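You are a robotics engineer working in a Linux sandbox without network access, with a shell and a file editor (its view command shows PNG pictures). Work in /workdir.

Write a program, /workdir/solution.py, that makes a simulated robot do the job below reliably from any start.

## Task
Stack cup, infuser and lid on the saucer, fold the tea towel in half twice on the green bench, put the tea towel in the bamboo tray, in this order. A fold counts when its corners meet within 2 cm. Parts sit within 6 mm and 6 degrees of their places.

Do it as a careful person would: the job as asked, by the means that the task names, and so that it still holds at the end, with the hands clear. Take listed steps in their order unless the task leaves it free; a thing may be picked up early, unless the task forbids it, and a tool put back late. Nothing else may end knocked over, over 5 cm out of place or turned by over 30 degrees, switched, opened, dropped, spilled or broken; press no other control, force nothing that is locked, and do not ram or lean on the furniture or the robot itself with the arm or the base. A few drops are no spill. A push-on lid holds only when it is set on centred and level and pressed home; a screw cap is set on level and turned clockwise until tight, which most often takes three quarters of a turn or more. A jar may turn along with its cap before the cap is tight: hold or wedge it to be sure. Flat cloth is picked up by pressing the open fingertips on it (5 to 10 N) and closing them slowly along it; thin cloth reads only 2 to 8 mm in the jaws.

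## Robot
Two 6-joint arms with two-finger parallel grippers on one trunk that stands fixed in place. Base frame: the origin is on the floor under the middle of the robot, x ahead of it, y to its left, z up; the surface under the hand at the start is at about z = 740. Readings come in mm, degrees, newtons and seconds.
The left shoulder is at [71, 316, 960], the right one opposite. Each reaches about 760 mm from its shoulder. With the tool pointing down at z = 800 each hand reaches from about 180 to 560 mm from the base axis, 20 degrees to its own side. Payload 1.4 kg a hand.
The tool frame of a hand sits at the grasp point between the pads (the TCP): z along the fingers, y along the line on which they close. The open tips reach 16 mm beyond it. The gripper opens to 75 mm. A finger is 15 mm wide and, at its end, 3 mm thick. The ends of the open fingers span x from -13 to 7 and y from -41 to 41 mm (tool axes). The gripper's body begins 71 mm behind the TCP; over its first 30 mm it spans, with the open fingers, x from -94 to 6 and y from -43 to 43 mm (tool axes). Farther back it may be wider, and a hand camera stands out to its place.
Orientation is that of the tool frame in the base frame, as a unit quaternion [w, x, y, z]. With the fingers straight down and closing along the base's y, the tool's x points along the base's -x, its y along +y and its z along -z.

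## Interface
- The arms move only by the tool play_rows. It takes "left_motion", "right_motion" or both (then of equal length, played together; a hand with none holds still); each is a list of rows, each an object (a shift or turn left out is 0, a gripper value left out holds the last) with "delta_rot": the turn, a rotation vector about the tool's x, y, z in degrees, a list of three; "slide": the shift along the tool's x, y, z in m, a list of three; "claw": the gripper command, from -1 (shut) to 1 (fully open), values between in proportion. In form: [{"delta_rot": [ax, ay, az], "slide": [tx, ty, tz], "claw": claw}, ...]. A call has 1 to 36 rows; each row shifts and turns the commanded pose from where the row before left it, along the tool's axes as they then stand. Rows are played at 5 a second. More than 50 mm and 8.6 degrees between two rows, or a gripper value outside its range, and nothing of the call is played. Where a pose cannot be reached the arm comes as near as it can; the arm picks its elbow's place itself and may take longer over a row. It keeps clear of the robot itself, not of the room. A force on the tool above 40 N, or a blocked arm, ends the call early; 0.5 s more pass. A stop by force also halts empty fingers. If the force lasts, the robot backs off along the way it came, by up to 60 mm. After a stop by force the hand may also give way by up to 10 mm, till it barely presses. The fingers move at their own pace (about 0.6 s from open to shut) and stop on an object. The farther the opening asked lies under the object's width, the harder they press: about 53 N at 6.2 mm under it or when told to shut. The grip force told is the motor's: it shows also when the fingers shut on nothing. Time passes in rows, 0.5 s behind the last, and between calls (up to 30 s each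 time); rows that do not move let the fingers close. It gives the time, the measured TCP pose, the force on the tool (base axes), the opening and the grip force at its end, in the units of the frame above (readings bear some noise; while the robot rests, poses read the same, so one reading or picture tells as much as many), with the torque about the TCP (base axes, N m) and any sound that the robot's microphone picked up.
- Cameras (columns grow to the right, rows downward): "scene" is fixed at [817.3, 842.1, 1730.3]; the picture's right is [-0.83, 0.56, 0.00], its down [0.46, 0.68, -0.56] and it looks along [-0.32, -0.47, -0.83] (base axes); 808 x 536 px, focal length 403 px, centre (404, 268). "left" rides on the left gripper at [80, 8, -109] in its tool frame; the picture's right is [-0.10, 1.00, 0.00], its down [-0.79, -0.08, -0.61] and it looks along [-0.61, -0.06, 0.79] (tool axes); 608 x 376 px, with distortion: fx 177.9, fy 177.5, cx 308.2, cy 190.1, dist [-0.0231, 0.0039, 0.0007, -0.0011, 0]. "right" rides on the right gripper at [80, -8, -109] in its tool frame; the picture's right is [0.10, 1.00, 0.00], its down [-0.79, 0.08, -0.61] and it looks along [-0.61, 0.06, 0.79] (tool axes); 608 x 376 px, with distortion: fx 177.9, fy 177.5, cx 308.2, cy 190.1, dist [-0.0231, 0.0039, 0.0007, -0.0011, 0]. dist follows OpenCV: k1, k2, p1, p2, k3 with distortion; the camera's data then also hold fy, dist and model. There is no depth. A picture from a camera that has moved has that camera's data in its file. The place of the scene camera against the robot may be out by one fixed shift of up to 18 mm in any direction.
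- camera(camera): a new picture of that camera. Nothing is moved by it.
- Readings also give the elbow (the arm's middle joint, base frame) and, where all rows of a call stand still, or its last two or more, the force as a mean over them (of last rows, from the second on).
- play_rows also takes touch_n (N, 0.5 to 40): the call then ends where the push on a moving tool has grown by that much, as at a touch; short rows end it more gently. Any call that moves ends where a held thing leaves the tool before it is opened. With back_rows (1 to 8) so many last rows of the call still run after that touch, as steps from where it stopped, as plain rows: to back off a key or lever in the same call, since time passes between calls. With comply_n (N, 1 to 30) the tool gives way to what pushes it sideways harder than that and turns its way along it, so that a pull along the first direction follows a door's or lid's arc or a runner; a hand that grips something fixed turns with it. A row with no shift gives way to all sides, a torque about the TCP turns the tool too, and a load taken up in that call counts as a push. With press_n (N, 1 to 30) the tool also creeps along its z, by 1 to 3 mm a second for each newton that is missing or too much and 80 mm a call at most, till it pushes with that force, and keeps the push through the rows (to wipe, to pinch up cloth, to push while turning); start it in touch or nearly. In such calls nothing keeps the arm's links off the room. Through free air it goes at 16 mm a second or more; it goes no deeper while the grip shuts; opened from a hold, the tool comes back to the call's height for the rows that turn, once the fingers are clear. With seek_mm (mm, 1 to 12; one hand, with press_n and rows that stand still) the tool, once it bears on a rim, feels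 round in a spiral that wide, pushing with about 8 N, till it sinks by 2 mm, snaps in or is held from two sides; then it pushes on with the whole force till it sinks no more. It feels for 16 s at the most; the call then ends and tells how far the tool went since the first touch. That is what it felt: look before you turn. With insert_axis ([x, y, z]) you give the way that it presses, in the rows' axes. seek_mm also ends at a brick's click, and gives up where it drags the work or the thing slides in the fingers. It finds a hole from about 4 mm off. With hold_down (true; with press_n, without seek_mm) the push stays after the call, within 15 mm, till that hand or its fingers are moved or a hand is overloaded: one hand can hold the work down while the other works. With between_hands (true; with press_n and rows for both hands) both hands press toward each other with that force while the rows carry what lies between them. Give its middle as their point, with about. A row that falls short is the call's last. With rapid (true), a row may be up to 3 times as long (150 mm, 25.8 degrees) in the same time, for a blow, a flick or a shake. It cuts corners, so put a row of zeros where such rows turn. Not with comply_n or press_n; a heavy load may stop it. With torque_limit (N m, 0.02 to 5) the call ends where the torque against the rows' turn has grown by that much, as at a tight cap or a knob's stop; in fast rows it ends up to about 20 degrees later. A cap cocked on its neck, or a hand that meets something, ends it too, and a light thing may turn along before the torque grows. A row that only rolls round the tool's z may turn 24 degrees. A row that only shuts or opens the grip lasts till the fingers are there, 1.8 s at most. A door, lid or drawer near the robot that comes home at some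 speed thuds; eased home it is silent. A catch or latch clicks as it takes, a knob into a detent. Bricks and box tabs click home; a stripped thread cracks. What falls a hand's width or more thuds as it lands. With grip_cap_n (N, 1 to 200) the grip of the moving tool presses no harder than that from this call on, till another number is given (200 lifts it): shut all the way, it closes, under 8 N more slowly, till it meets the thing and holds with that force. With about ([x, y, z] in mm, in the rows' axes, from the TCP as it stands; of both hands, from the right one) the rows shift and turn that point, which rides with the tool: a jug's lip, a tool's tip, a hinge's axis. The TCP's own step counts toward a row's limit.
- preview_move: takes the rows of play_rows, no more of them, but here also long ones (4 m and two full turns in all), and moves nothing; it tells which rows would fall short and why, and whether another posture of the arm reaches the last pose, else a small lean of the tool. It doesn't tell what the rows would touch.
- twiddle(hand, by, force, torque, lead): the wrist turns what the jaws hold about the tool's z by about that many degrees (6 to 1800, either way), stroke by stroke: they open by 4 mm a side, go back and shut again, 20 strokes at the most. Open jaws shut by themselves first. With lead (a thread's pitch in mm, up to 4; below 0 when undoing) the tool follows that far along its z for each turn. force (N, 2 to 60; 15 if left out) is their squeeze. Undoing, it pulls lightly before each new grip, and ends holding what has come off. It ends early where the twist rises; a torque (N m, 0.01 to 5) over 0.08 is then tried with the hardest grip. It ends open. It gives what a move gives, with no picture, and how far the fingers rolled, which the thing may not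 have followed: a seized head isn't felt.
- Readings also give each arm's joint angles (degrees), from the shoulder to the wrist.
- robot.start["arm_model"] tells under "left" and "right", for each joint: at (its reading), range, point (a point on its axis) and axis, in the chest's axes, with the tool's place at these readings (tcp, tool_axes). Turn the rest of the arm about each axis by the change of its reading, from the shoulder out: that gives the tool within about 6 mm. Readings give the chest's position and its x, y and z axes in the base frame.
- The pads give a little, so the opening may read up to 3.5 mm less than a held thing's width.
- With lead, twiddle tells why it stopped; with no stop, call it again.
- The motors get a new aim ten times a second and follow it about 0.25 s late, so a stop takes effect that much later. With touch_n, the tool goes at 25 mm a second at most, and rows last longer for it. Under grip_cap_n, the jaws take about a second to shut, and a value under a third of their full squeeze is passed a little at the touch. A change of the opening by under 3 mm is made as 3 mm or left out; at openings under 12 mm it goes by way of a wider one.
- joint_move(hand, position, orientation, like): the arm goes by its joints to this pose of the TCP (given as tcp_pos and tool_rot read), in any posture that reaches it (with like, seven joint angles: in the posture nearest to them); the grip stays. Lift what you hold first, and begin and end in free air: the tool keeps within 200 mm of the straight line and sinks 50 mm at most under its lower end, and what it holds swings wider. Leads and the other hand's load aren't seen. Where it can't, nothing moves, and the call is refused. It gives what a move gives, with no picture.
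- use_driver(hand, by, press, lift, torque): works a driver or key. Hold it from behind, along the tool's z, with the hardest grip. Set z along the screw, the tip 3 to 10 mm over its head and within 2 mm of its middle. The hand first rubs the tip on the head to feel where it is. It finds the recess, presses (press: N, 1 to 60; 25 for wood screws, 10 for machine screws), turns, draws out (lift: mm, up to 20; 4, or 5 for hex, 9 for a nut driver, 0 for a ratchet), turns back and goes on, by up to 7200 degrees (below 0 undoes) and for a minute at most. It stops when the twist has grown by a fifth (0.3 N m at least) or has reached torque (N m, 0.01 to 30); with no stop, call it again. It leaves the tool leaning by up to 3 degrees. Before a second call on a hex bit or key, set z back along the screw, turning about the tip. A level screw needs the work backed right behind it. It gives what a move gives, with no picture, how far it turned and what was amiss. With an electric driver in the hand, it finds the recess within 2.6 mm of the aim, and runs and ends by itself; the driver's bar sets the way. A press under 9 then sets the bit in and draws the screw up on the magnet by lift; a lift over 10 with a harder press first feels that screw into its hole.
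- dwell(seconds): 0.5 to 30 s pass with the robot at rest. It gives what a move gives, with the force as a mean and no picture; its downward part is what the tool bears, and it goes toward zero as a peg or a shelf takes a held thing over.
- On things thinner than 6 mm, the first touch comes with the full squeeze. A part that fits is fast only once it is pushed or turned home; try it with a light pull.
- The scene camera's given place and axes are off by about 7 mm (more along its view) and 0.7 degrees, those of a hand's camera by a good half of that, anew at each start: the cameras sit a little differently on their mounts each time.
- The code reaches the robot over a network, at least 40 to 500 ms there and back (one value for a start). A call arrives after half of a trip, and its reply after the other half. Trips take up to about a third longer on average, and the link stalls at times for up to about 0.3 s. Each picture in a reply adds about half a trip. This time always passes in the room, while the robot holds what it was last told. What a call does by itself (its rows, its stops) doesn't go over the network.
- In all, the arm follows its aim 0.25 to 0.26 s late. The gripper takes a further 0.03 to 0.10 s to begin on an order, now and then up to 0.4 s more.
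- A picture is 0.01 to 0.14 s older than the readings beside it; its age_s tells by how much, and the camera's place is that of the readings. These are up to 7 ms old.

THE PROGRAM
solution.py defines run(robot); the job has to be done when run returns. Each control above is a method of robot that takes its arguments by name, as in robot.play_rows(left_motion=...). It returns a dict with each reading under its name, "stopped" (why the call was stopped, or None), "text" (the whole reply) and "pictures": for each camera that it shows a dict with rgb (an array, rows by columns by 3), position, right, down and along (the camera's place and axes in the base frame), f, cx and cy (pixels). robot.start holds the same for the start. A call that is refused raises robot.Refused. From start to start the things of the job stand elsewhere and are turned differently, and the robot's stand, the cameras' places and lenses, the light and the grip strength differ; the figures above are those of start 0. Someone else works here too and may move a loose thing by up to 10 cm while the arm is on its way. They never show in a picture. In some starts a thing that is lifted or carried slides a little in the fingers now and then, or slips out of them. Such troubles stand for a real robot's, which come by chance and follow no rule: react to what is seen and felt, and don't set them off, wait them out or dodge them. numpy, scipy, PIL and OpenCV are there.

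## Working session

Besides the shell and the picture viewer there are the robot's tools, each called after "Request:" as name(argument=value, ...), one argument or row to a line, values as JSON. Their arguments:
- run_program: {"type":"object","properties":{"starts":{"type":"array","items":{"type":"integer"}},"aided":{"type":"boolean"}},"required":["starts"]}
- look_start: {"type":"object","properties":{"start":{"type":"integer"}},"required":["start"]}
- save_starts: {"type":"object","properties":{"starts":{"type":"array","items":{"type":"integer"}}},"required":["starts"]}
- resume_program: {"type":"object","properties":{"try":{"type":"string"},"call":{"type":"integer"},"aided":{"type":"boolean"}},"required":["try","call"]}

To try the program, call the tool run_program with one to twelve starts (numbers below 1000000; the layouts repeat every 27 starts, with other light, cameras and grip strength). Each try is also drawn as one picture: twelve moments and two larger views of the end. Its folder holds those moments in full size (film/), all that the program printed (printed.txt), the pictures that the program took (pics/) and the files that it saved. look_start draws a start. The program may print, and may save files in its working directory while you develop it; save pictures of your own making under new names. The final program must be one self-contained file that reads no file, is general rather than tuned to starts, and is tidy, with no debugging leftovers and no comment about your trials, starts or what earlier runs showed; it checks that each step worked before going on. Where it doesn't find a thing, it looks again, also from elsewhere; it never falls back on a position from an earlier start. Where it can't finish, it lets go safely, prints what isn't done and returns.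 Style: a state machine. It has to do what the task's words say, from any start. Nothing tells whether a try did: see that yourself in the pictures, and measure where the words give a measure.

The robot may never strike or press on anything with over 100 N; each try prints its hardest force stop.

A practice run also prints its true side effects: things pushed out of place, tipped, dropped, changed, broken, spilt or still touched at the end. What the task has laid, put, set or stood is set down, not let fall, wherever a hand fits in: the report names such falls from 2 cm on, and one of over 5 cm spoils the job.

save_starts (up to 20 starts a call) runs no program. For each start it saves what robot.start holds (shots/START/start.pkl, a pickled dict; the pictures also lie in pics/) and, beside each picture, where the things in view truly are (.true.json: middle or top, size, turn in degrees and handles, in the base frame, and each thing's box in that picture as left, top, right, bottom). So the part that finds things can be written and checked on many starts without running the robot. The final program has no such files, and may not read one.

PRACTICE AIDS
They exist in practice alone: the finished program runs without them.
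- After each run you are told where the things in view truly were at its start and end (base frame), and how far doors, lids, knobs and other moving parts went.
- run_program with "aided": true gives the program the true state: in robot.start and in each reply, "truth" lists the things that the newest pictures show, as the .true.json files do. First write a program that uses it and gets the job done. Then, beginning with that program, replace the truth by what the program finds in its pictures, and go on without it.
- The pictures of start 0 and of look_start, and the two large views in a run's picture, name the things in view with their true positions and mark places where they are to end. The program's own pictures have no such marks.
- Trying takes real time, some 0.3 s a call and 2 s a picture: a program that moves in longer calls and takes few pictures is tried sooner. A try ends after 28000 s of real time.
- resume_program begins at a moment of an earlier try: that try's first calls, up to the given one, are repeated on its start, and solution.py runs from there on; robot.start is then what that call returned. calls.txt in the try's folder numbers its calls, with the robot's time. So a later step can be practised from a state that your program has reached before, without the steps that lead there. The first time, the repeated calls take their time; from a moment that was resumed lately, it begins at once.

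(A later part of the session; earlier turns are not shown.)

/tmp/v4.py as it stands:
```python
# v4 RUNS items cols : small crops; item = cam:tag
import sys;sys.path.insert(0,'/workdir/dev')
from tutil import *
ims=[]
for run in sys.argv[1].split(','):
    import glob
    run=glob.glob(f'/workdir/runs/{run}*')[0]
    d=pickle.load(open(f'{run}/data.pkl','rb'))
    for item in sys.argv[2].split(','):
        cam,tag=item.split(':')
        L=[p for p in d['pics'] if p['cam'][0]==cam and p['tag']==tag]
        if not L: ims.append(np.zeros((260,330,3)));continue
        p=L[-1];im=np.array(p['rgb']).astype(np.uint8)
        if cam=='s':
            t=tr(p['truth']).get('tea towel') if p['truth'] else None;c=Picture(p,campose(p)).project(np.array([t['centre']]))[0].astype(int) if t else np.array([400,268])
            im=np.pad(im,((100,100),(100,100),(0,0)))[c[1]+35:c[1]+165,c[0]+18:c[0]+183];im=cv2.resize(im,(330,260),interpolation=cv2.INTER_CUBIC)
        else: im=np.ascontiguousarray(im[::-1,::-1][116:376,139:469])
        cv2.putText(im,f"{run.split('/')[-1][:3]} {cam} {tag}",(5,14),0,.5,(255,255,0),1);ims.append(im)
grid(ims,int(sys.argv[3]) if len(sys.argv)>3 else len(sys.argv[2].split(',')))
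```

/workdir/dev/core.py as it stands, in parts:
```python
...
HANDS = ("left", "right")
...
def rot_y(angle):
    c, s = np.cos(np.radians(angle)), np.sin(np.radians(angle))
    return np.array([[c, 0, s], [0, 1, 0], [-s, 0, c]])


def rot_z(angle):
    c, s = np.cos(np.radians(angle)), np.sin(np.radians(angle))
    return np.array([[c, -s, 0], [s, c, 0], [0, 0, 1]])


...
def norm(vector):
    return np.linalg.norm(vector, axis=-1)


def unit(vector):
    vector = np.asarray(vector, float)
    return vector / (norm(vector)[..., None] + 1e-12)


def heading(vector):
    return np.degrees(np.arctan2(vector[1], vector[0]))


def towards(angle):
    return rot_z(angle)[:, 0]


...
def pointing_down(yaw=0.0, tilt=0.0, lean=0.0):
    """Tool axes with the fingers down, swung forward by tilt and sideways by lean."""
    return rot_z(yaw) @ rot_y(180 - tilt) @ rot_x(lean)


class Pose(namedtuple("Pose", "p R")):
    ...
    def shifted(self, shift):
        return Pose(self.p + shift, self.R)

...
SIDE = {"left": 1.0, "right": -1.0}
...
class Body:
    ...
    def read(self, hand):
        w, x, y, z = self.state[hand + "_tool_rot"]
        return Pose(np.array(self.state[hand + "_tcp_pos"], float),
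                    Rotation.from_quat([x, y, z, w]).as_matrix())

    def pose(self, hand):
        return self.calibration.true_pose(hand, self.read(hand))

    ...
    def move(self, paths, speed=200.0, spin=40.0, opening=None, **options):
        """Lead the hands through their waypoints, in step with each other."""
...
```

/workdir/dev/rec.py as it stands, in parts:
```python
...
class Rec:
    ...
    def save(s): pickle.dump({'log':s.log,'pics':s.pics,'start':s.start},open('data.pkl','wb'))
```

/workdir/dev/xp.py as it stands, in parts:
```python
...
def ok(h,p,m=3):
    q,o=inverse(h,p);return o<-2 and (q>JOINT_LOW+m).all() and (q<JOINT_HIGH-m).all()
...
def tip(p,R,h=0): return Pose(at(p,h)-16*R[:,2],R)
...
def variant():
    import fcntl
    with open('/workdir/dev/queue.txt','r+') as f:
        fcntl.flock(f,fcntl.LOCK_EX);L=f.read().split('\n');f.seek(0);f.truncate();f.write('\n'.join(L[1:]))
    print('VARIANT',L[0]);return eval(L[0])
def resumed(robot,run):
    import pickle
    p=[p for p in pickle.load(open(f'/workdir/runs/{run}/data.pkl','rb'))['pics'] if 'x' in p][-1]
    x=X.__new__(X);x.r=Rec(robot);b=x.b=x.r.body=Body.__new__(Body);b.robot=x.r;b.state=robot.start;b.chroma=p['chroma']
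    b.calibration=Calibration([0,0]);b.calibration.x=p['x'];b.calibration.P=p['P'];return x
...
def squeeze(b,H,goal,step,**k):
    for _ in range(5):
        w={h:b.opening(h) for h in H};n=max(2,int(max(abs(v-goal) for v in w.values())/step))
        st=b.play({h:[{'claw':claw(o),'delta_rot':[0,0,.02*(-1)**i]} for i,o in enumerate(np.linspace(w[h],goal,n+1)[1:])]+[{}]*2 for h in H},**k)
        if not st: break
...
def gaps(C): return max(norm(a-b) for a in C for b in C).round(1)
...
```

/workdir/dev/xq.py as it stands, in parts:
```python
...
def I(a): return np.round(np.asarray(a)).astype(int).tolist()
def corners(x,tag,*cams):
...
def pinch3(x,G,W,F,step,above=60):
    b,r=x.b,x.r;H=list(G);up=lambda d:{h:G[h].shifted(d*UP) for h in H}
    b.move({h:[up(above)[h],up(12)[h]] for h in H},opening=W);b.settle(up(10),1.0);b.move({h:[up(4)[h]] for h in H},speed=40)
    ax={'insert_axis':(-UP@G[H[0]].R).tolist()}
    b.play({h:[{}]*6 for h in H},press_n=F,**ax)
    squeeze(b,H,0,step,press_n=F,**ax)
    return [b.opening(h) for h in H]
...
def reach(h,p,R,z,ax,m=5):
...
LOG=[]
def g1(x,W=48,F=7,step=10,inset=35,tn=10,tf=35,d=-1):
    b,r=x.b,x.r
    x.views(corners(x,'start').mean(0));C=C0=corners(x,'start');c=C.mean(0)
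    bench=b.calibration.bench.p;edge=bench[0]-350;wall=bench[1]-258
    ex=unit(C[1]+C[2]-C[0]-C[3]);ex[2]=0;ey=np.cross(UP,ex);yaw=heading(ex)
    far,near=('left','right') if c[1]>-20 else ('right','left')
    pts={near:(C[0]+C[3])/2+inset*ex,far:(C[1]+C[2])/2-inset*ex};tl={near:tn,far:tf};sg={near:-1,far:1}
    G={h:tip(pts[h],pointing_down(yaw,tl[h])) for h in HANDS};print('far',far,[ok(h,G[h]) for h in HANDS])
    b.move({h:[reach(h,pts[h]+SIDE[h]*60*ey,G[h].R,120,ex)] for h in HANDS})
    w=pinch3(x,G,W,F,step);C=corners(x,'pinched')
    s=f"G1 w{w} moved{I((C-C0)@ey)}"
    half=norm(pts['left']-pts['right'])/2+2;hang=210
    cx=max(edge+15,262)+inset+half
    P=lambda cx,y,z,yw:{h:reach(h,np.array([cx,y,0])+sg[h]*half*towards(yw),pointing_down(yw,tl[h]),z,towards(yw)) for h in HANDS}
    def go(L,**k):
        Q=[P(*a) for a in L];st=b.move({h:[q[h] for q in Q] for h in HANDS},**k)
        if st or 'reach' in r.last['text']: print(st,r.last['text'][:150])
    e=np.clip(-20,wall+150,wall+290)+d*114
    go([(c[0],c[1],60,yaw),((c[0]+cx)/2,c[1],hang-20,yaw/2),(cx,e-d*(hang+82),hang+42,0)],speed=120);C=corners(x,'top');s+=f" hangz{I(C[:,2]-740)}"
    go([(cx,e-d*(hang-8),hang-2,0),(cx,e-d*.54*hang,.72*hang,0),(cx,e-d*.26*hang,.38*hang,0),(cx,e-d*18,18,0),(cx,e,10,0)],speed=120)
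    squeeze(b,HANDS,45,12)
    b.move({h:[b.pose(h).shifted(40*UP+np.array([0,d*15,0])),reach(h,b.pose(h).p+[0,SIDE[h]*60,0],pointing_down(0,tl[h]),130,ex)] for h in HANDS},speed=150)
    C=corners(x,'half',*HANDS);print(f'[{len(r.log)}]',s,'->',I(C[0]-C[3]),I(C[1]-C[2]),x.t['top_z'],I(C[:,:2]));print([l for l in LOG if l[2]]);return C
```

Request:
run_program(
  starts=[0,10],
  aided=true,
)

```text
start 0: the program ran to its end; ended at 38 s after 25 calls; force stops 0; side effects: none; picture: runs/028_start0/film.png
truly, at the start (base frame, mm): saucer middle [477.0, 398.0, 748.0], turned -87.0 degrees; infuser cup middle [308.0, 425.0, 776.0], turned 109.0 degrees; steel infuser middle [432.0, 558.0, 769.0], turned 110.0 degrees; cup lid middle [693.0, 327.0, 755.0], turned -67.0 degrees; tea towel middle [421.0, 46.0, 741.0], its own corners [[256.0, -173.0, 741.0], [566.0, -190.0, 741.0], [589.0, 267.0, 741.0], [275.0, 281.0, 743.0]], 99% lying open; green bench top [595.0, 50.0, 740.0], turned -90.0 degrees; linen tray top [445.0, -320.0, 745.0], turned -90.0 degrees; bamboo tray middle [445.0, -320.0, 755.0], turned -90.0 degrees
truly, at the end (base frame, mm): saucer middle [477.0, 398.0, 748.0], turned -87.0 degrees; infuser cup middle [308.0, 425.0, 776.0], turned 109.0 degrees; steel infuser middle [432.0, 558.0, 769.0], turned 110.0 degrees; cup lid middle [693.0, 327.0, 755.0], turned -67.0 degrees; tea towel middle [421.0, 53.0, 743.0], its own corners [[259.0, -88.0, 741.0], [575.0, -96.0, 741.0], [587.0, 188.0, 741.0], [270.0, 203.0, 743.0]], 64% lying open; green bench top [595.0, 50.0, 740.0], turned -90.0 degrees; linen tray top [445.0, -320.0, 745.0], turned -90.0 degrees; bamboo tray middle [445.0, -320.0, 755.0], turned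 -90.0 degrees
far left [np.True_, np.True_]
None t: 30.4
left_tcp_pos: [525.7, 42.8, 847.0]
left_tool_rot: [0.276, 0.016, 0.961, -0.03]
left_wrist_force: [0.8, -0.4, -1.8]
left_moment: [-0.03, -0.02,
None t: 32.4
left_tcp_pos: [528.7, 47.5, 886.9]
left_tool_rot: [0.285, 0.008, 0.958, -0.031]
left_wrist_force: [4.6, -3.4, 0.0]
left_moment: [-0.08, -0.03,
[25] G1 w[2.3, 2.1] moved[19, 13, -24, -19] hangz[1, 1, 1, 3] -> [-11, -291, -2] [-12, -284, 0] 771.0 [[262, -88], [578, -96], [590, 188], [273, 203]]
[]

start 10: the program ran to its end; ended at 33 s after 25 calls; force stops 0; side effects: none; picture: runs/028_start10/film.png
truly, at the start (base frame, mm): saucer middle [479.0, 338.0, 748.0], turned -84.0 degrees; infuser cup middle [338.0, 399.0, 776.0], turned -90.0 degrees; steel infuser middle [713.0, 211.0, 769.0], turned -85.0 degrees; cup lid middle [514.0, 471.0, 755.0], turned -59.0 degrees; tea towel middle [443.0, 15.0, 741.0], its own corners [[304.0, -222.0, 741.0], [614.0, -203.0, 741.0], [584.0, 254.0, 741.0], [271.0, 232.0, 743.0]], 99% lying open; green bench top [595.0, 0.0, 740.0], turned -90.0 degrees; linen tray top [445.0, -370.0, 745.0], turned -90.0 degrees; bamboo tray middle [445.0, -370.0, 755.0], turned -90.0 degrees
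truly, at the end (base frame, mm): saucer middle [479.0, 338.0, 748.0], turned -84.0 degrees; infuser cup middle [338.0, 399.0, 776.0], turned -90.0 degrees; steel infuser middle [713.0, 211.0, 769.0], turned -85.0 degrees; cup lid middle [514.0, 471.0, 755.0], turned -59.0 degrees; tea towel middle [440.0, 25.0, 741.0], its own corners [[293.0, -160.0, 741.0], [609.0, -139.0, 741.0], [592.0, 216.0, 741.0], [276.0, 206.0, 743.0]], 80% lying open; green bench top [595.0, 0.0, 740.0], turned -90.0 degrees; linen tray top [445.0, -370.0, 745.0], turned -90.0 degrees; bamboo tray middle [445.0, -370.0, 755.0], turned -90.0 degrees
far left [np.True_, np.True_]
None t: 26.2
left_tcp_pos: [551.8, 19.0, 782.4]
left_tool_rot: [0.291, -0.047, 0.956, -0.007]
left_wrist_force: [1.0, -0.6, -2.1]
left_moment: [0.02, -0.05
None t: 28.0
left_tcp_pos: [546.4, 35.9, 842.5]
left_tool_rot: [0.293, -0.043, 0.955, -0.01]
left_wrist_force: [4.4, -3.3, -0.9]
left_moment: [-0.02, -0.01
[25] G1 w[2.3, 2.5] moved[18, 16, -22, -20] hangz[1, 1, 1, 3] -> [16, -366, -2] [16, -355, 0] 758.0 [[289, -160], [605, -140], [588, 215], [272, 206]]
[]
```

```bash
cd /workdir; python3 /tmp/v4.py 028_start0,028_start10 s:pinched,s:top,s:half,l:half,r:half 5
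```

```text
(no output)
```

View /tmp/a.png

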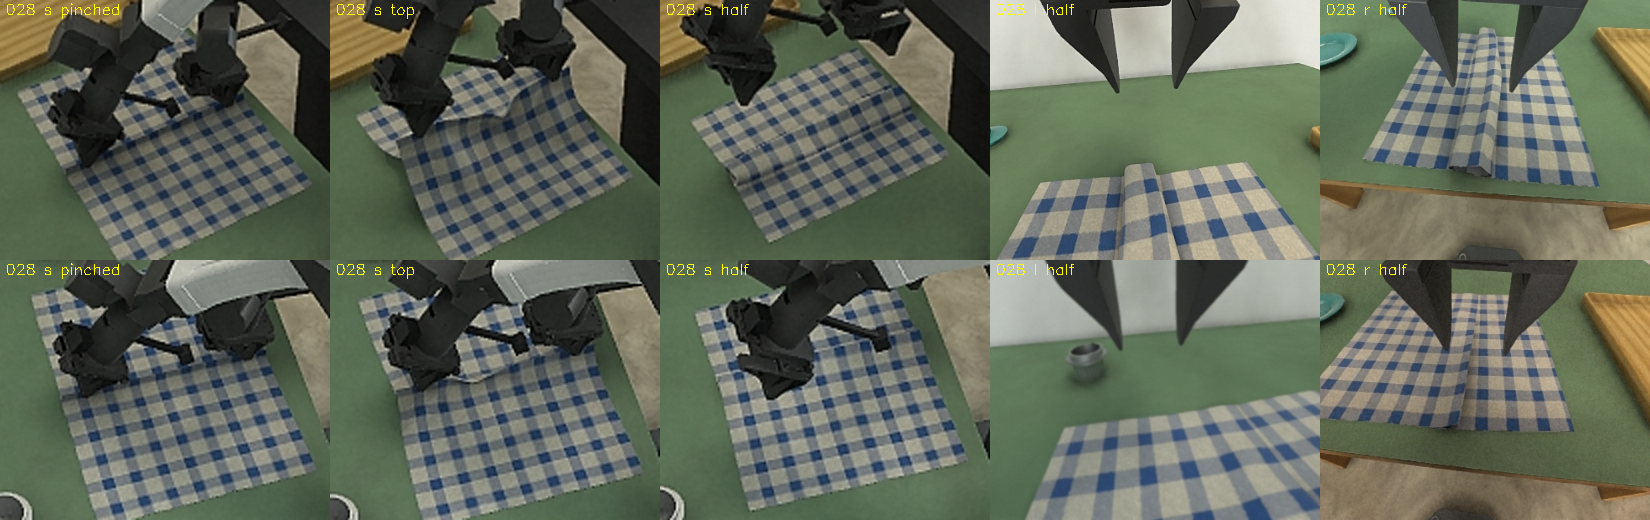

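```bash
cd /workdir; cat > /tmp/t.py <<'E'
import sys,pickle,glob
for run in sys.argv[1:]:
  for f in glob.glob(f'/workdir/runs/{run}*/data.pkl'):
    d=pickle.load(open(f,'rb'))
    for i,(n,k,r,tag) in enumerate(d['log']):
        if n=='camera': continue
        L=[l for l in r['text'].split('\n') if not l.startswith(('t:','left_','right_','chest','truth'))]
        if L: print(i+1,tag,r['left_tcp_pos'],r['right_tcp_pos'],' | '.join(L)[:330])
E
python3 /tmp/t.py 028
```

```text
2 start [297.1, 270.5, 952.8] [292.2, -180.5, 947.5] left joints allow a turn about the tool's z of: [130.0, -120.0] | right joints allow a turn about the tool's z of: [90.0, -150.0]
5 start [416.7, 273.7, 931.4] [416.3, -184.7, 926.2] left joints allow a turn about the tool's z of: [90.0, -150.0] | right joints allow a turn about the tool's z of: [130.0, -110.0]
9 start [533.4, 95.7, 876.2] [294.6, -14.7, 877.4] left joints allow a turn about the tool's z of: [70.0, -100.0] | right joints allow a turn about the tool's z of: [60.0, -170.0]
10 start [534.5, 51.7, 833.9] [297.4, 46.4, 814.2] left hand out of reach, approached as far as the arm can: row 3 (row 3: the arm would meet the other arm; short by 21.0 mm and 0.0 degrees) | left joints allow a turn about the tool's z of: [50.0, -30.0] | right joints allow a turn about the tool's z of: [60.0, -180.0]
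11 start [533.4, 37.7, 765.2] [295.7, 49.6, 766.2] left joints allow a turn about the tool's z of: [50.0, -20.0] | right joints allow a turn about the tool's z of: [60.0, -180.0]
12 start [533.2, 35.5, 765.8] [294.7, 47.2, 762.9] left joints allow a turn about the tool's z of: [50.0, -20.0] | right joints allow a turn about the tool's z of: [60.0, -180.0]
13 start [533.0, 35.1, 766.0] [295.5, 46.7, 762.9] left joints allow a turn about the tool's z of: [50.0, -10.0] | right joints allow a turn about the tool's z of: [60.0, -180.0]
14 start [532.0, 36.4, 761.3] [296.5, 48.5, 762.5] left joints allow a turn about the tool's z of: [40.0, -10.0] | right joints allow a turn about the tool's z of: [60.0, -180.0]
15 start [538.4, 34.6, 759.2] [294.1, 49.1, 758.1] left joints allow a turn about the tool's z of: [50.0, -20.0] | right joints allow a turn about the tool's z of: [60.0, -180.0]
16 start [543.8, 32.4, 759.3] [293.0, 48.1, 757.8] left joints allow a turn about the tool's z of: [50.0, -20.0] | right joints allow a turn about the tool's z of: [60.0, -180.0]
18 pinched [525.7, 42.8, 847.0] [292.9, 46.8, 838.3] right hand out of reach, approached as far as the arm can: row 5 (row 5: the arm would meet the other arm; short by 13.0 mm and 0.0 degrees) | left joints allow a turn about the tool's z of: [40.0, -30.0] | right joints allow a turn about the tool's z of: [60.0, -180.0]
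20 top [528.7, 47.5, 886.9] [293.6, 51.7, 877.1] right hand out of reach, approached as far as the arm can: row 2 (row 2: the arm would meet the other arm; short by 4.0 mm and 0.0 degrees) | left joints allow a turn about the tool's z of: [10.0, -20.0] | right joints allow a turn about the tool's z of: [60.0, -180.0]
21 top [529.2, 49.0, 886.9] [293.5, 52.3, 877.8] left joints allow a turn about the tool's z of: [10.0, -20.0] | right joints allow a turn about the tool's z of: [60.0, -180.0]
22 top [528.4, 39.7, 908.1] [293.0, 49.2, 885.2] right hand out of reach, approached as far as the arm can: row 1 (row 1: the arm would meet the other arm; short by 12.0 mm and 0.0 degrees) | left joints allow a turn about the tool's z of: [30.0, -40.0] | right joints allow a turn about the tool's z of: [60.0, -180.0]
2 start [305.1, 241.3, 950.1] [302.2, -212.2, 950.3] left joints allow a turn about the tool's z of: [140.0, -110.0] | right joints allow a turn about the tool's z of: [100.0, -140.0]
5 start [423.2, 244.2, 928.7] [424.3, -214.0, 929.5] left joints allow a turn about the tool's z of: [100.0, -140.0] | right joints allow a turn about the tool's z of: [140.0, -100.0]
9 start [547.5, 78.5, 875.4] [327.3, -52.4, 877.6] left joints allow a turn about the tool's z of: [70.0, -90.0] | right joints allow a turn about the tool's z of: [80.0, -160.0]
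10 start [554.3, 27.8, 822.0] [316.0, 9.3, 816.5] left hand out of reach, approached as far as the arm can: row 3 (row 3: the arm would meet the other arm; short by 12.0 mm and 0.0 degrees) | left joints allow a turn about the tool's z of: [10.0, -30.0] | right joints allow a turn about the tool's z of: [70.0, -170.0]
11 start [555.8, 17.7, 766.6] [319.9, 13.4, 766.3] left joints allow a turn about the tool's z of: [20.0, -10.0] | right joints allow a turn about the tool's z of: [70.0, -170.0]
12 start [554.4, 18.1, 763.0] [317.5, 11.6, 765.4] left joints allow a turn about the tool's z of: [10.0, 0.0] | right joints allow a turn about the tool's z of: [70.0, -170.0]
13 start [553.7, 18.7, 764.0] [317.5, 12.0, 765.6] left joints allow a turn about the tool's z of: [10.0, 0.0] | right joints allow a turn about the tool's z of: [70.0, -170.0]
14 start [554.4, 18.4, 762.7] [318.3, 13.4, 764.2] left joints allow a turn about the tool's z of: [20.0, -10.0] | right joints allow a turn about the tool's z of: [70.0, -170.0]
15 start [559.2, 17.5, 759.9] [316.5, 13.6, 761.1] left joints allow a turn about the tool's z of: [20.0, -20.0] | right joints allow a turn about the tool's z of: [70.0, -170.0]
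16 start [564.5, 16.8, 759.7] [315.6, 11.4, 760.7] left joints allow a turn about the tool's z of: [10.0, -10.0] | right joints allow a turn about the tool's z of: [70.0, -170.0]
18 pinched [551.8, 19.0, 782.4] [316.1, 11.1, 780.5] right hand out of reach, approached as far as the arm can: row 2 (row 2: the arm would meet the other arm; short by 12.0 mm and 0.0 degrees) | left joints allow a turn about the tool's z of: [40.0, -40.0] | right joints allow a turn about the tool's z of: [70.0, -170.0]
20 top [546.4, 35.9, 842.5] [310.0, 27.5, 830.5] right hand out of reach, approached as far as the arm can: row 3 (row 3: the arm would meet the other arm; short by 14.0 mm and 0.0 degrees) | left joints allow a turn about the tool's z of: [30.0, -40.0] | right joints allow a turn about the tool's z of: [70.0, -170.0]
21 top [544.9, 35.6, 842.5] [310.2, 27.4, 831.3] left joints allow a turn about the tool's z of: [40.0, -40.0] | right joints allow a turn about the tool's z of: [70.0, -170.0]
22 top [535.2, 97.4, 884.6] [306.1, -33.6, 884.8] left joints allow a turn about the tool's z of: [80.0, -90.0] | right joints allow a turn about the tool's z of: [70.0, -170.0]
```

```bash
cd /workdir; python3 - <<'E'
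s=open('dev/xq.py').read()
s=s.replace("tn=10,tf=35,d=-1","tn=25,tf=32,d=-1,apart=15").replace("pointing_down(yw,tl[h]),z,towards(yw))","pointing_down(yw,tl[h],apart*SIDE[h]),z,towards(yw))").replace("print(st,r.last['text'][:150])","print(st,[l for l in r.last['text'].split('\\n') if 'reach' in l])").replace("max(edge+15,262)","max(edge+15,285)")
open('dev/xq.py','w').write(s)
E
sed -i "s/if not l.startswith(('t:','left_','right_','chest','truth'))/if not l.startswith(('t:','left_','right_','chest','truth')) and 'allow a turn' not in l/" /tmp/t.py
```

```text
(no output)
```

Request:
run_program(
  starts=[0,10],
  aided=true,
)

```text
start 0: the program ran to its end; ended at 43 s after 25 calls; force stops 0; side effects: none; picture: runs/029_start0/film.png
truly, at the start (base frame, mm): saucer middle [477.0, 398.0, 748.0], turned -87.0 degrees; infuser cup middle [308.0, 425.0, 776.0], turned 109.0 degrees; steel infuser middle [432.0, 558.0, 769.0], turned 110.0 degrees; cup lid middle [693.0, 327.0, 755.0], turned -67.0 degrees; tea towel middle [421.0, 46.0, 741.0], its own corners [[256.0, -173.0, 741.0], [566.0, -190.0, 741.0], [589.0, 267.0, 741.0], [275.0, 281.0, 743.0]], 99% lying open; green bench top [595.0, 50.0, 740.0], turned -90.0 degrees; linen tray top [445.0, -320.0, 745.0], turned -90.0 degrees; bamboo tray middle [445.0, -320.0, 755.0], turned -90.0 degrees
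truly, at the end (base frame, mm): saucer middle [477.0, 398.0, 748.0], turned -87.0 degrees; infuser cup middle [308.0, 425.0, 776.0], turned 109.0 degrees; steel infuser middle [432.0, 558.0, 769.0], turned 110.0 degrees; cup lid middle [693.0, 327.0, 755.0], turned -67.0 degrees; tea towel middle [532.0, 1.0, 751.0], its own corners [[502.0, -20.0, 741.0], [629.0, 50.0, 747.0], [634.0, 53.0, 745.0], [422.0, 159.0, 743.0]], 32% lying open; green bench top [595.0, 50.0, 740.0], turned -90.0 degrees; linen tray top [445.0, -320.0, 745.0], turned -90.0 degrees; bamboo tray middle [445.0, -320.0, 755.0], turned -90.0 degrees
far left [np.True_, np.True_]
[25] G1 w[1.8, 0.0] moved[1, 17, -25, -2] hangz[1, 24, 23, 3] -> [80, -179, -2] [-5, -3, 2] 783.0 [[505, -20], [632, 50], [637, 53], [425, 159]]
[]

start 10: the program ran to its end; ended at 43 s after 25 calls; force stops 0; side effects: none; picture: runs/029_start10/film.png
truly, at the start (base frame, mm): saucer middle [479.0, 338.0, 748.0], turned -84.0 degrees; infuser cup middle [338.0, 399.0, 776.0], turned -90.0 degrees; steel infuser middle [713.0, 211.0, 769.0], turned -85.0 degrees; cup lid middle [514.0, 471.0, 755.0], turned -59.0 degrees; tea towel middle [443.0, 15.0, 741.0], its own corners [[304.0, -222.0, 741.0], [614.0, -203.0, 741.0], [584.0, 254.0, 741.0], [271.0, 232.0, 743.0]], 99% lying open; green bench top [595.0, 0.0, 740.0], turned -90.0 degrees; linen tray top [445.0, -370.0, 745.0], turned -90.0 degrees; bamboo tray middle [445.0, -370.0, 755.0], turned -90.0 degrees
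truly, at the end (base frame, mm): saucer middle [479.0, 338.0, 748.0], turned -84.0 degrees; infuser cup middle [338.0, 399.0, 776.0], turned -90.0 degrees; steel infuser middle [713.0, 211.0, 769.0], turned -85.0 degrees; cup lid middle [514.0, 471.0, 755.0], turned -59.0 degrees; tea towel middle [448.0, -34.0, 742.0], its own corners [[291.0, 74.0, 741.0], [608.0, 71.0, 741.0], [606.0, 77.0, 742.0], [288.0, 78.0, 745.0]], 51% lying open; green bench top [595.0, 0.0, 740.0], turned -90.0 degrees; linen tray top [445.0, -370.0, 745.0], turned -90.0 degrees; bamboo tray middle [445.0, -370.0, 755.0], turned -90.0 degrees
far left [np.True_, np.True_]
[25] G1 w[2.3, 2.5] moved[21, 14, -24, -18] hangz[32, 18, 17, 33] -> [3, -4, -4] [2, -6, -1] 754.0 [[287, 74], [604, 70], [602, 76], [284, 78]]
[]
```

```bash
cd /workdir; python3 /tmp/t.py 029; python3 /tmp/v4.py 029_start0,029_start10 s:pinched,s:top,s:half,l:half,r:half 5
```

```text
10 start [535.0, 35.8, 794.6] [292.8, 47.4, 794.3] right hand out of reach, approached as far as the arm can: row 4 (row 4: the arm would meet the robot's body; short by 6.0 mm and 0.0 degrees)
11 start [534.0, 36.4, 785.0] [292.8, 47.4, 794.2] right hand out of reach, approached as far as the arm can: row 1 (row 1: the arm would meet the robot's body; short by 10.0 mm and 0.0 degrees)
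12 start [533.4, 35.9, 777.5] [292.7, 47.4, 794.2] right hand out of reach, approached as far as the arm can: row 1 (row 1: the arm would meet the robot's body; short by 12.0 mm and 0.0 degrees)
13 start [533.7, 35.8, 773.3] [292.7, 47.3, 794.1] right hand out of reach, approached as far as the arm can: row 1 (row 1: the arm would meet the robot's body; short by 12.0 mm and 0.0 degrees)
14 start [533.5, 36.1, 770.6] [292.6, 47.2, 793.0] right hand out of reach, approached as far as the arm can: row 1 (row 1: the arm would meet the robot's body; short by 6.0 mm and 0.0 degrees)
```

View /tmp/a.png

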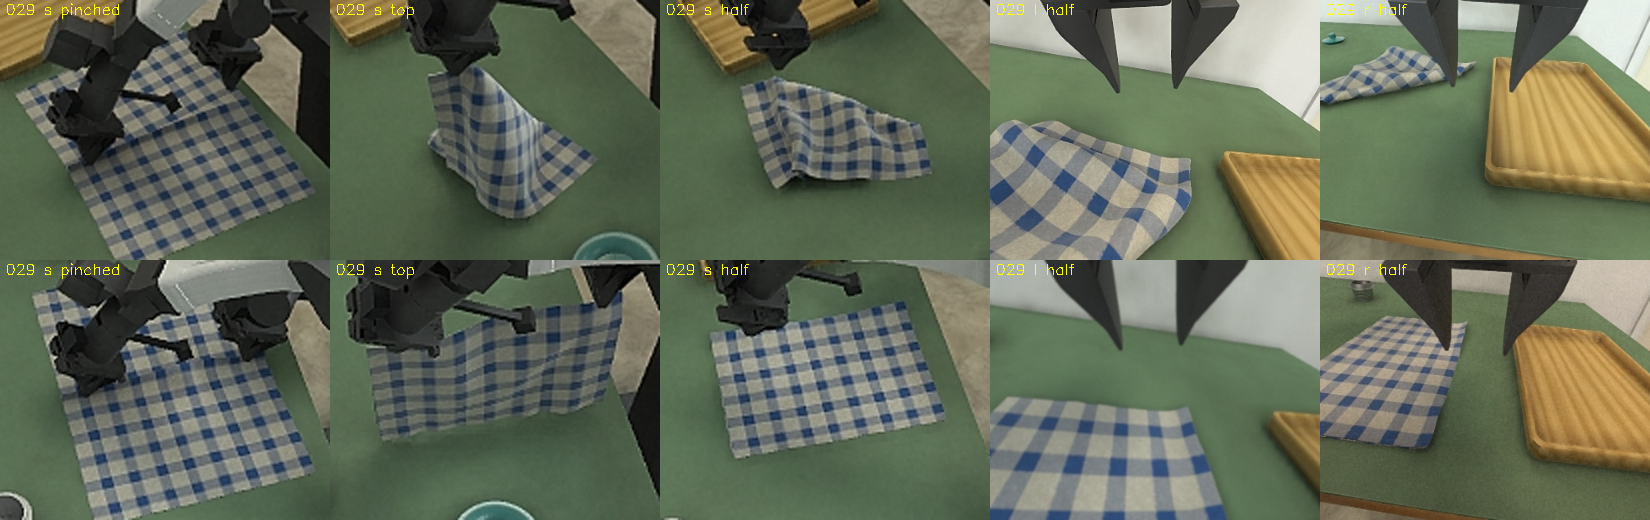

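```bash
cd /workdir
cat >> dev/xq.py <<'E'
def g2(x,C,Ws=48,Wo=48,F=7,step=10,ins=25,ino=35,tl=22,first=0,d=1,hang=136):
    b,r=x.b,x.r;C0=C
    bench=b.calibration.bench.p;edge=bench[0]-350
    A=(C[0]+C[3])/2;B=(C[1]+C[2])/2;ex=unit(B-A);ex[2]=0;ey=np.cross(UP,ex);yaw=heading(ex);m=(A+B)/2
    sp,op,sg='right','left',-1
    pts={op:m+sg*ino*ey,sp:m+sg*(222-ins)*ey}
    G={h:tip(pts[h],pointing_down(yaw-90*SIDE[h],tl)) for h in HANDS}
    b.move({h:[G[h].shifted(120*UP+SIDE[h]*50*ey),G[h].shifted(50*UP)] for h in HANDS})
    if first:
        w=pinch3(x,{sp:G[sp]},Ws,F,step,30)
        b.move({sp:[G[sp].shifted(first*UP)]},speed=60);corners(x,'first',op)
        w+=pinch3(x,{op:G[op]},Wo,F,step,30)
    else: w=pinch3(x,G,Ws,F,step,30)
    C=corners(x,'pinched2',*HANDS);s=f"G2 w{w} moved{I((C-C0)@ex)}"
    half=norm(pts['left']-pts['right'])/2+1;c=(pts['left']+pts['right'])/2
    P=lambda cx,z,yw=0:{h:reach(h,np.array([cx,c[1],0])+SIDE[h]*half*rot_z(yw)[:,1],pointing_down(yw-90*SIDE[h],tl),z,rot_z(yw)[:,1]) for h in HANDS}
    def go(L,**k):
        Q=[P(*a) for a in L];st=b.move({h:[q[h] for q in Q] for h in HANDS},**k)
        if st or 'reach' in r.last['text']: print(st,[l for l in r.last['text'].split('\n') if 'reach' in l])
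    e=max(edge+60,300)+hang
    go([(c[0],60,yaw),(c[0]*.7+.3*(e-220),hang,yaw/2),(e-220,hang+42)],speed=120);C=corners(x,'top2',*HANDS);s+=f" hangz{I(C[:,2]-740)}"
    go([(e-130,hang-2),(e-75,.72*hang),(e-40,.38*hang),(e-18,22),(e,14)],speed=120);C=corners(x,'down2');s+=f" down {gaps(C)}"
    squeeze(b,HANDS,45,12)
    b.move({h:[b.pose(h).shifted(-45*b.pose(h).R[:,2]+np.array([15,0,0])),b.pose(h).shifted(130*UP+SIDE[h]*60*ey)] for h in HANDS},speed=150)
    C=corners(x,'fold2',*HANDS);print(f'[{len(r.log)}]',s,'->',I((C-C.mean(0))[:,:2]),'GAP',gaps(C),x.t['top_z']);return C
E
cat > solution.py <<'E'
import sys;sys.path.insert(0,'/workdir/dev')
from xq import *
def run(robot):
    x=resumed(robot,'029_start10');V=variant()
    try: g2(x,corners(x,'start'),**V)
    finally: x.r.save()
E
printf 'dict()\ndict(first=25)\n' > dev/queue.txt
```

```text
(no output)
```

Request:
resume_program(
  try="029_start10",
  call=25,
  aided=true,
)

```text
start 10: the program ran to its end; ended at 77 s after 23 calls; force stops 0; side effects: none; picture: runs/030_start10/film.png
truly, at the start (base frame, mm): saucer middle [479.0, 338.0, 748.0], turned -84.0 degrees; infuser cup middle [338.0, 399.0, 776.0], turned -90.0 degrees; steel infuser middle [713.0, 211.0, 769.0], turned -85.0 degrees; cup lid middle [514.0, 471.0, 755.0], turned -59.0 degrees; tea towel middle [443.0, 15.0, 741.0], its own corners [[304.0, -222.0, 741.0], [614.0, -203.0, 741.0], [584.0, 254.0, 741.0], [271.0, 232.0, 743.0]], 99% lying open; green bench top [595.0, 0.0, 740.0], turned -90.0 degrees; linen tray top [445.0, -370.0, 745.0], turned -90.0 degrees; bamboo tray middle [445.0, -370.0, 755.0], turned -90.0 degrees
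truly, at the end (base frame, mm): saucer middle [479.0, 338.0, 748.0], turned -84.0 degrees; infuser cup middle [338.0, 399.0, 776.0], turned -90.0 degrees; steel infuser middle [713.0, 211.0, 769.0], turned -85.0 degrees; cup lid middle [514.0, 471.0, 755.0], turned -59.0 degrees; tea towel middle [374.0, -31.0, 744.0], its own corners [[299.0, 79.0, 744.0], [299.0, 74.0, 741.0], [307.0, 80.0, 741.0], [289.0, 76.0, 747.0]], 26% lying open; green bench top [595.0, 0.0, 740.0], turned -90.0 degrees; linen tray top [445.0, -370.0, 745.0], turned -90.0 degrees; bamboo tray middle [445.0, -370.0, 755.0], turned -90.0 degrees
VARIANT dict()
[23] G2 w[3.8, 3.0] moved[20, -19, -18, 22] hangz[37, 31, 33, 31] down 19.2 -> [[1, 2], [0, -3], [9, 3], [-10, -1]] GAP 19.4 767.0
```

Request:
resume_program(
  try="029_start10",
  call=25,
  aided=true,
)

```text
start 10: the program ran to its end; ended at 97 s after 32 calls; force stops 0; side effects: none; picture: runs/031_start10/film.png
truly, at the start (base frame, mm): saucer middle [479.0, 338.0, 748.0], turned -84.0 degrees; infuser cup middle [338.0, 399.0, 776.0], turned -90.0 degrees; steel infuser middle [713.0, 211.0, 769.0], turned -85.0 degrees; cup lid middle [514.0, 471.0, 755.0], turned -59.0 degrees; tea towel middle [443.0, 15.0, 741.0], its own corners [[304.0, -222.0, 741.0], [614.0, -203.0, 741.0], [584.0, 254.0, 741.0], [271.0, 232.0, 743.0]], 99% lying open; green bench top [595.0, 0.0, 740.0], turned -90.0 degrees; linen tray top [445.0, -370.0, 745.0], turned -90.0 degrees; bamboo tray middle [445.0, -370.0, 755.0], turned -90.0 degrees
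truly, at the end (base frame, mm): saucer middle [479.0, 338.0, 748.0], turned -84.0 degrees; infuser cup middle [338.0, 399.0, 776.0], turned -90.0 degrees; steel infuser middle [713.0, 211.0, 769.0], turned -85.0 degrees; cup lid middle [514.0, 471.0, 755.0], turned -59.0 degrees; tea towel middle [354.0, -63.0, 748.0], its own corners [[208.0, -135.0, 731.0], [323.0, -27.0, 741.0], [308.0, 73.0, 741.0], [298.0, 77.0, 745.0]], 32% lying open; green bench top [595.0, 0.0, 740.0], turned -90.0 degrees; linen tray top [445.0, -370.0, 745.0], turned -90.0 degrees; bamboo tray middle [445.0, -370.0, 755.0], turned -90.0 degrees
VARIANT dict(first=25)
[32] G2 w[4.2, 2.5] moved[6, -3, -18, 22] hangz[-58, 2, 27, 26] down 231.4 -> [[-76, -132], [39, -24], [24, 76], [14, 80]] GAP 231.0 777.0
```

```bash
cd /workdir; python3 /tmp/t.py 030 031; python3 /tmp/v4.py 030,031 l:pinched2,r:pinched2,s:top2,s:fold2,l:fold2 5
```

```text
(no output)
```

View /tmp/a.png

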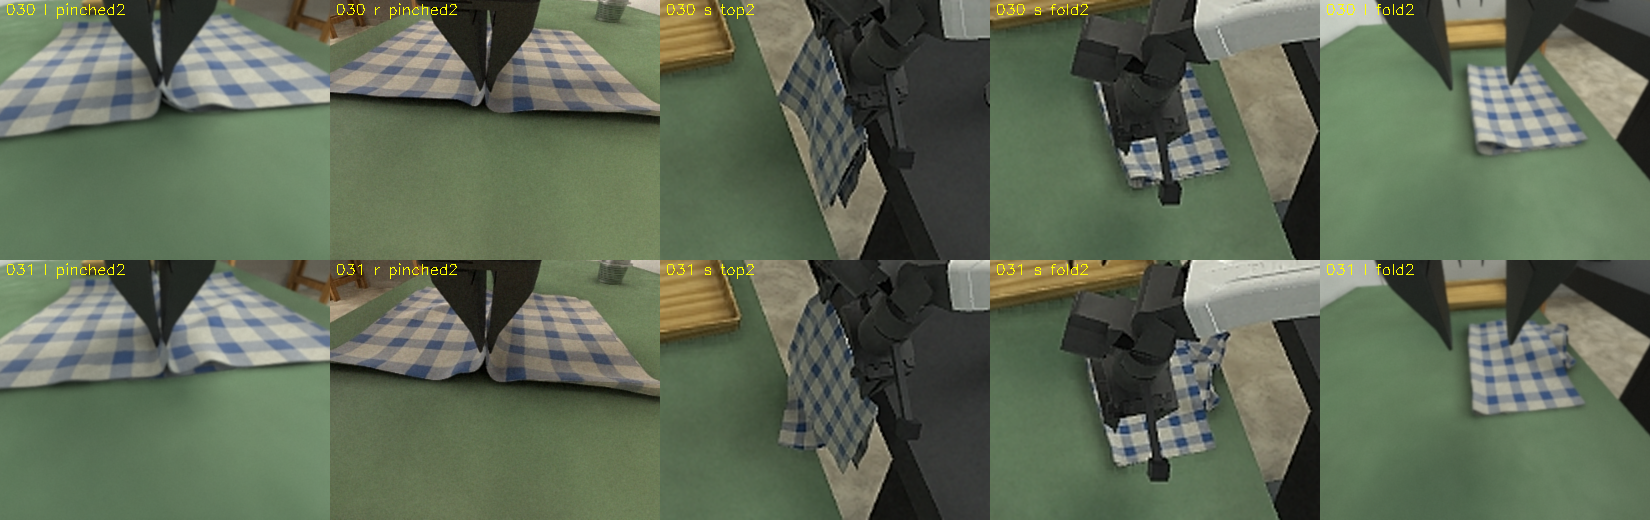

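```bash
cd /workdir
cat > solution.py <<'E'
import sys;sys.path.insert(0,'/workdir/dev')
from xq import *
def run(robot):
    x=resumed(robot,'029_start10');V=variant();b=x.b
    try:
        for W,F,step,ino in V:
            C=C0=corners(x,'start');tl=22
            A=(C[0]+C[3])/2;B=(C[1]+C[2])/2;ex=unit(B-A);ex[2]=0;ey=np.cross(UP,ex);yaw=heading(ex);m=(A+B)/2
            pts={'left':m-ino*ey,'right':m-(222-25)*ey}
            G={h:tip(pts[h],pointing_down(yaw-90*SIDE[h],tl)) for h in HANDS}
            if b.pose('left').p[2]>820: b.move({h:[G[h].shifted(120*UP+SIDE[h]*50*ey),G[h].shifted(50*UP)] for h in HANDS})
            w=pinch3(x,G,W,F,step,20);C=corners(x,'pinched2');s=f"{W,F,step,ino} w{w} moved{I((C-C0)@ex)}"
            squeeze(b,HANDS,W,8,press_n=F,insert_axis=(-UP@G['left'].R).tolist())
            b.move({h:[G[h].shifted(25*UP)] for h in HANDS},speed=100);C=corners(x,'undone')
            print(s,'undone',I((C-C0)@ex),'gaps',I(C[0]-C[3])[:2],I(C[1]-C[2])[:2],x.t['top_z'])
    finally: x.r.save()
E
printf '[(48,7,10,35),(48,4,10,35),(48,4,3,35),(48,10,3,35),(48,10,12,35),(48,7,10,20),(48,7,3,20),(54,7,5,35)]\n' > dev/queue.txt
```

```text
(no output)
```

Request:
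resume_program(
  try="029_start10",
  call=25,
  aided=true,
)

```text
start 10: the program ran to its end; ended at 261 s after 91 calls; force stops 0; side effects: none; picture: runs/032_start10/film.png
truly, at the start (base frame, mm): saucer middle [479.0, 338.0, 748.0], turned -84.0 degrees; infuser cup middle [338.0, 399.0, 776.0], turned -90.0 degrees; steel infuser middle [713.0, 211.0, 769.0], turned -85.0 degrees; cup lid middle [514.0, 471.0, 755.0], turned -59.0 degrees; tea towel middle [443.0, 15.0, 741.0], its own corners [[304.0, -222.0, 741.0], [614.0, -203.0, 741.0], [584.0, 254.0, 741.0], [271.0, 232.0, 743.0]], 99% lying open; green bench top [595.0, 0.0, 740.0], turned -90.0 degrees; linen tray top [445.0, -370.0, 745.0], turned -90.0 degrees; bamboo tray middle [445.0, -370.0, 755.0], turned -90.0 degrees
truly, at the end (base frame, mm): saucer middle [479.0, 338.0, 748.0], turned -84.0 degrees; infuser cup middle [338.0, 399.0, 776.0], turned -90.0 degrees; steel infuser middle [713.0, 211.0, 769.0], turned -85.0 degrees; cup lid middle [514.0, 471.0, 755.0], turned -59.0 degrees; tea towel middle [449.0, -36.0, 742.0], its own corners [[300.0, 73.0, 741.0], [609.0, 70.0, 742.0], [587.0, 82.0, 743.0], [298.0, 76.0, 744.0]], 50% lying open; green bench top [595.0, 0.0, 740.0], turned -90.0 degrees; bamboo tray middle [445.0, -370.0, 755.0], turned -90.0 degrees
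VARIANT [(48,7,10,35),(48,4,10,35),(48,4,3,35),(48,10,3,35),(48,10,12,35),(48,7,10,20),(48,7,3,20),(54,7,5,35)]
(48, 7, 10, 35) w[4.2, 3.0] moved[21, -19, -18, 22] undone [6, -2, -1, 7] gaps [2, -4] [1, -5] 755.0
(48, 4, 10, 35) w[4.2, 3.0] moved[16, -14, -14, 17] undone [1, 1, 1, 1] gaps [2, -4] [1, -5] 754.0
(48, 4, 3, 35) w[4.0, 4.6] moved[16, -11, -11, 18] undone [-1, 1, 1, 0] gaps [1, -4] [1, -5] 754.0
(48, 10, 3, 35) w[3.8, 4.0] moved[18, -14, -14, 18] undone [0, -3, -3, 0] gaps [1, -4] [1, -5] 755.0
(48, 10, 12, 35) w[6.3, 6.3] moved[15, -12, -12, 16] undone [-2, -2, -2, -2] gaps [1, -4] [1, -5] 755.0
(48, 7, 10, 20) w[4.4, 3.0] moved[17, -10, -10, 17] undone [1, 1, 1, 0] gaps [2, -4] [1, -5] 755.0
(48, 7, 3, 20) w[4.4, 4.4] moved[15, -12, -13, 16] undone [0, 2, 2, 0] gaps [2, -3] [1, -5] 754.0
(54, 7, 5, 35) w[6.1, 5.1] moved[19, -15, -36, 19] undone [4, 3, -18, 4] gaps [2, -3] [22, -12] 760.0
```

```bash
cd /workdir
cat > /tmp/r.py <<'E'
import sys;sys.path.insert(0,'/workdir/dev')
from xp import *
for yc in (-130,-60,0):
  for z,xs in ((12,(330,400,440,480)),(180,(480,520,560,600,640))):
    s=f'yc{yc} z{z}: '
    for x in xs:
        L=[l for l in range(-70,75,5) if all(ok(h,tip([x,yc+80*SIDE[h]],rot_y(-l)@pointing_down(-90*SIDE[h],22),z),4) for h in HANDS)]
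        s+=f' x{x}:{(L[0],L[-1]) if L else None}'
    print(s)
E
python3 /tmp/r.py
```

```text
yc-130 z12:  x330:(-40, 35) x400:(-20, 50) x440:(-10, 55) x480:(-5, 60)
yc-130 z180:  x480:(10, 70) x520:(20, 70) x560:(25, 70) x600:(35, 70) x640:(40, 70)
yc-60 z12:  x330:(-40, 50) x400:(-30, 55) x440:(-20, 60) x480:(-10, 60)
yc-60 z180:  x480:(0, 70) x520:(10, 70) x560:(15, 70) x600:(25, 70) x640:(35, 70)
yc0 z12:  x330:(-45, 55) x400:(-30, 60) x440:(-25, 65) x480:(-15, 65)
yc0 z180:  x480:(-5, 70) x520:(5, 70) x560:(10, 70) x600:(20, 70) x640:(30, 70)
```

```bash
cd /workdir; python3 - <<'E'
s=open('dev/xq.py').read()
s=s.replace("first=0,d=1,hang=136):","first=0,d=1,hang=136,lean=0,low=10,e=None):")
s=s.replace("P=lambda cx,z,yw=0:{h:reach(h,np.array([cx,c[1],0])+SIDE[h]*half*rot_z(yw)[:,1],pointing_down(yw-90*SIDE[h],tl)","P=lambda cx,z,l=0,yw=0:{h:reach(h,np.array([cx,c[1],0])+SIDE[h]*half*rot_z(yw)[:,1],rot_y(d*l)@pointing_down(yw-90*SIDE[h],tl)")
s=s.replace("""    e=max(edge+60,300)+hang
    go([(c[0],60,yaw),(c[0]*.7+.3*(e-220),hang,yaw/2),(e-220,hang+42)]""","""    e=e or max(edge+40,290)+hang
    go([(c[0],60,0,yaw),(c[0]*.7+.3*(e-d*220),hang,0,yaw/2),(e-d*220,hang+42)]""")
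s=s.replace("go([(e-130,hang-2),(e-75,.72*hang),(e-40,.38*hang),(e-18,22),(e,14)],speed=120)","go([(e-d*130,hang-2,.3*lean),(e-d*75,.72*hang,.6*lean),(e-d*40,.38*hang,.9*lean),(e-d*18,20,lean),(e,low,lean)],speed=120)")
s=s.replace("""    squeeze(b,HANDS,45,12)
    b.move({h:[b.pose(h).shifted(-45*b.pose(h).R[:,2]+np.array([15,0,0])),b.pose(h).shifted(130*UP+SIDE[h]*60*ey)] for h in HANDS},speed=150)""","""    squeeze(b,HANDS,30 if lean<25 else 14,12);print([b.pose(h).p+16*b.pose(h).R[:,2] for h in HANDS])
    b.move({h:[b.pose(h).shifted(-40*b.pose(h).R[:,2]+np.array([d*8,0,0])),reach(h,c+SIDE[h]*150*ey,pointing_down(-90*SIDE[h],tl),130,ey)] for h in HANDS},speed=150)""")
open('dev/xq.py','w').write(s)
E
cat > solution.py <<'E'
import sys;sys.path.insert(0,'/workdir/dev')
from xq import *
def run(robot):
    x=resumed(robot,'029_start10');V=variant()
    try: g2(x,corners(x,'start'),**V)
    finally: x.r.save()
E
printf 'dict(lean=20)\ndict(d=-1,lean=50,e=390)\n' > dev/queue.txt
```

```text
(no output)
```

Request:
resume_program(
  try="029_start10",
  call=25,
  aided=true,
)

```text
start 10: the program ran to its end; ended at 82 s after 23 calls; force stops 0; side effects: none; picture: runs/033_start10/film.png
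truly, at the start (base frame, mm): saucer middle [479.0, 338.0, 748.0], turned -84.0 degrees; infuser cup middle [338.0, 399.0, 776.0], turned -90.0 degrees; steel infuser middle [713.0, 211.0, 769.0], turned -85.0 degrees; cup lid middle [514.0, 471.0, 755.0], turned -59.0 degrees; tea towel middle [443.0, 15.0, 741.0], its own corners [[304.0, -222.0, 741.0], [614.0, -203.0, 741.0], [584.0, 254.0, 741.0], [271.0, 232.0, 743.0]], 99% lying open; green bench top [595.0, 0.0, 740.0], turned -90.0 degrees; linen tray top [445.0, -370.0, 745.0], turned -90.0 degrees; bamboo tray middle [445.0, -370.0, 755.0], turned -90.0 degrees
truly, at the end (base frame, mm): saucer middle [479.0, 338.0, 748.0], turned -84.0 degrees; infuser cup middle [338.0, 399.0, 776.0], turned -90.0 degrees; steel infuser middle [713.0, 211.0, 769.0], turned -85.0 degrees; cup lid middle [514.0, 471.0, 755.0], turned -59.0 degrees; tea towel middle [358.0, -32.0, 744.0], its own corners [[284.0, 78.0, 745.0], [279.0, 71.0, 741.0], [287.0, 77.0, 741.0], [279.0, 78.0, 747.0]], 27% lying open; green bench top [595.0, 0.0, 740.0], turned -90.0 degrees; linen tray top [445.0, -370.0, 745.0], turned -90.0 degrees; bamboo tray middle [445.0, -370.0, 755.0], turned -90.0 degrees
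VARIANT dict(lean=20)
[array([423.2,  40.8, 750.8]), array([ 422.7, -127.5,  752. ])]
[23] G2 w[4.2, 4.6] moved[21, -19, -18, 22] hangz[37, 29, 30, 30] down 10.0 -> [[2, 2], [-3, -5], [5, 1], [-3, 2]] GAP 10.0 760.0
```

Request:
resume_program(
  try="029_start10",
  call=25,
  aided=true,
)

```text
start 10: the program ran to its end; ended at 82 s after 23 calls; force stops 0; side effects: none; picture: runs/034_start10/film.png
truly, at the start (base frame, mm): saucer middle [479.0, 338.0, 748.0], turned -84.0 degrees; infuser cup middle [338.0, 399.0, 776.0], turned -90.0 degrees; steel infuser middle [713.0, 211.0, 769.0], turned -85.0 degrees; cup lid middle [514.0, 471.0, 755.0], turned -59.0 degrees; tea towel middle [443.0, 15.0, 741.0], its own corners [[304.0, -222.0, 741.0], [614.0, -203.0, 741.0], [584.0, 254.0, 741.0], [271.0, 232.0, 743.0]], 99% lying open; green bench top [595.0, 0.0, 740.0], turned -90.0 degrees; linen tray top [445.0, -370.0, 745.0], turned -90.0 degrees; bamboo tray middle [445.0, -370.0, 755.0], turned -90.0 degrees
truly, at the end (base frame, mm): saucer middle [479.0, 338.0, 748.0], turned -84.0 degrees; infuser cup middle [338.0, 399.0, 776.0], turned -90.0 degrees; steel infuser middle [713.0, 211.0, 769.0], turned -85.0 degrees; cup lid middle [514.0, 471.0, 755.0], turned -59.0 degrees; tea towel middle [465.0, -36.0, 744.0], its own corners [[544.0, 69.0, 743.0], [544.0, 70.0, 745.0], [537.0, 78.0, 746.0], [536.0, 76.0, 741.0]], 26% lying open; green bench top [595.0, 0.0, 740.0], turned -90.0 degrees; linen tray top [445.0, -370.0, 745.0], turned -90.0 degrees; bamboo tray middle [445.0, -370.0, 755.0], turned -90.0 degrees
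VARIANT dict(d=-1,lean=50,e=390)
[array([396. ,  37.9, 751.5]), array([ 394.8, -125.1,  752.1])]
[23] G2 w[4.2, 3.0] moved[21, -18, -18, 22] hangz[25, 26, 32, 27] down 10.1 -> [[4, -4], [4, -3], [-3, 5], [-4, 3]] GAP 11.8 762.0
```

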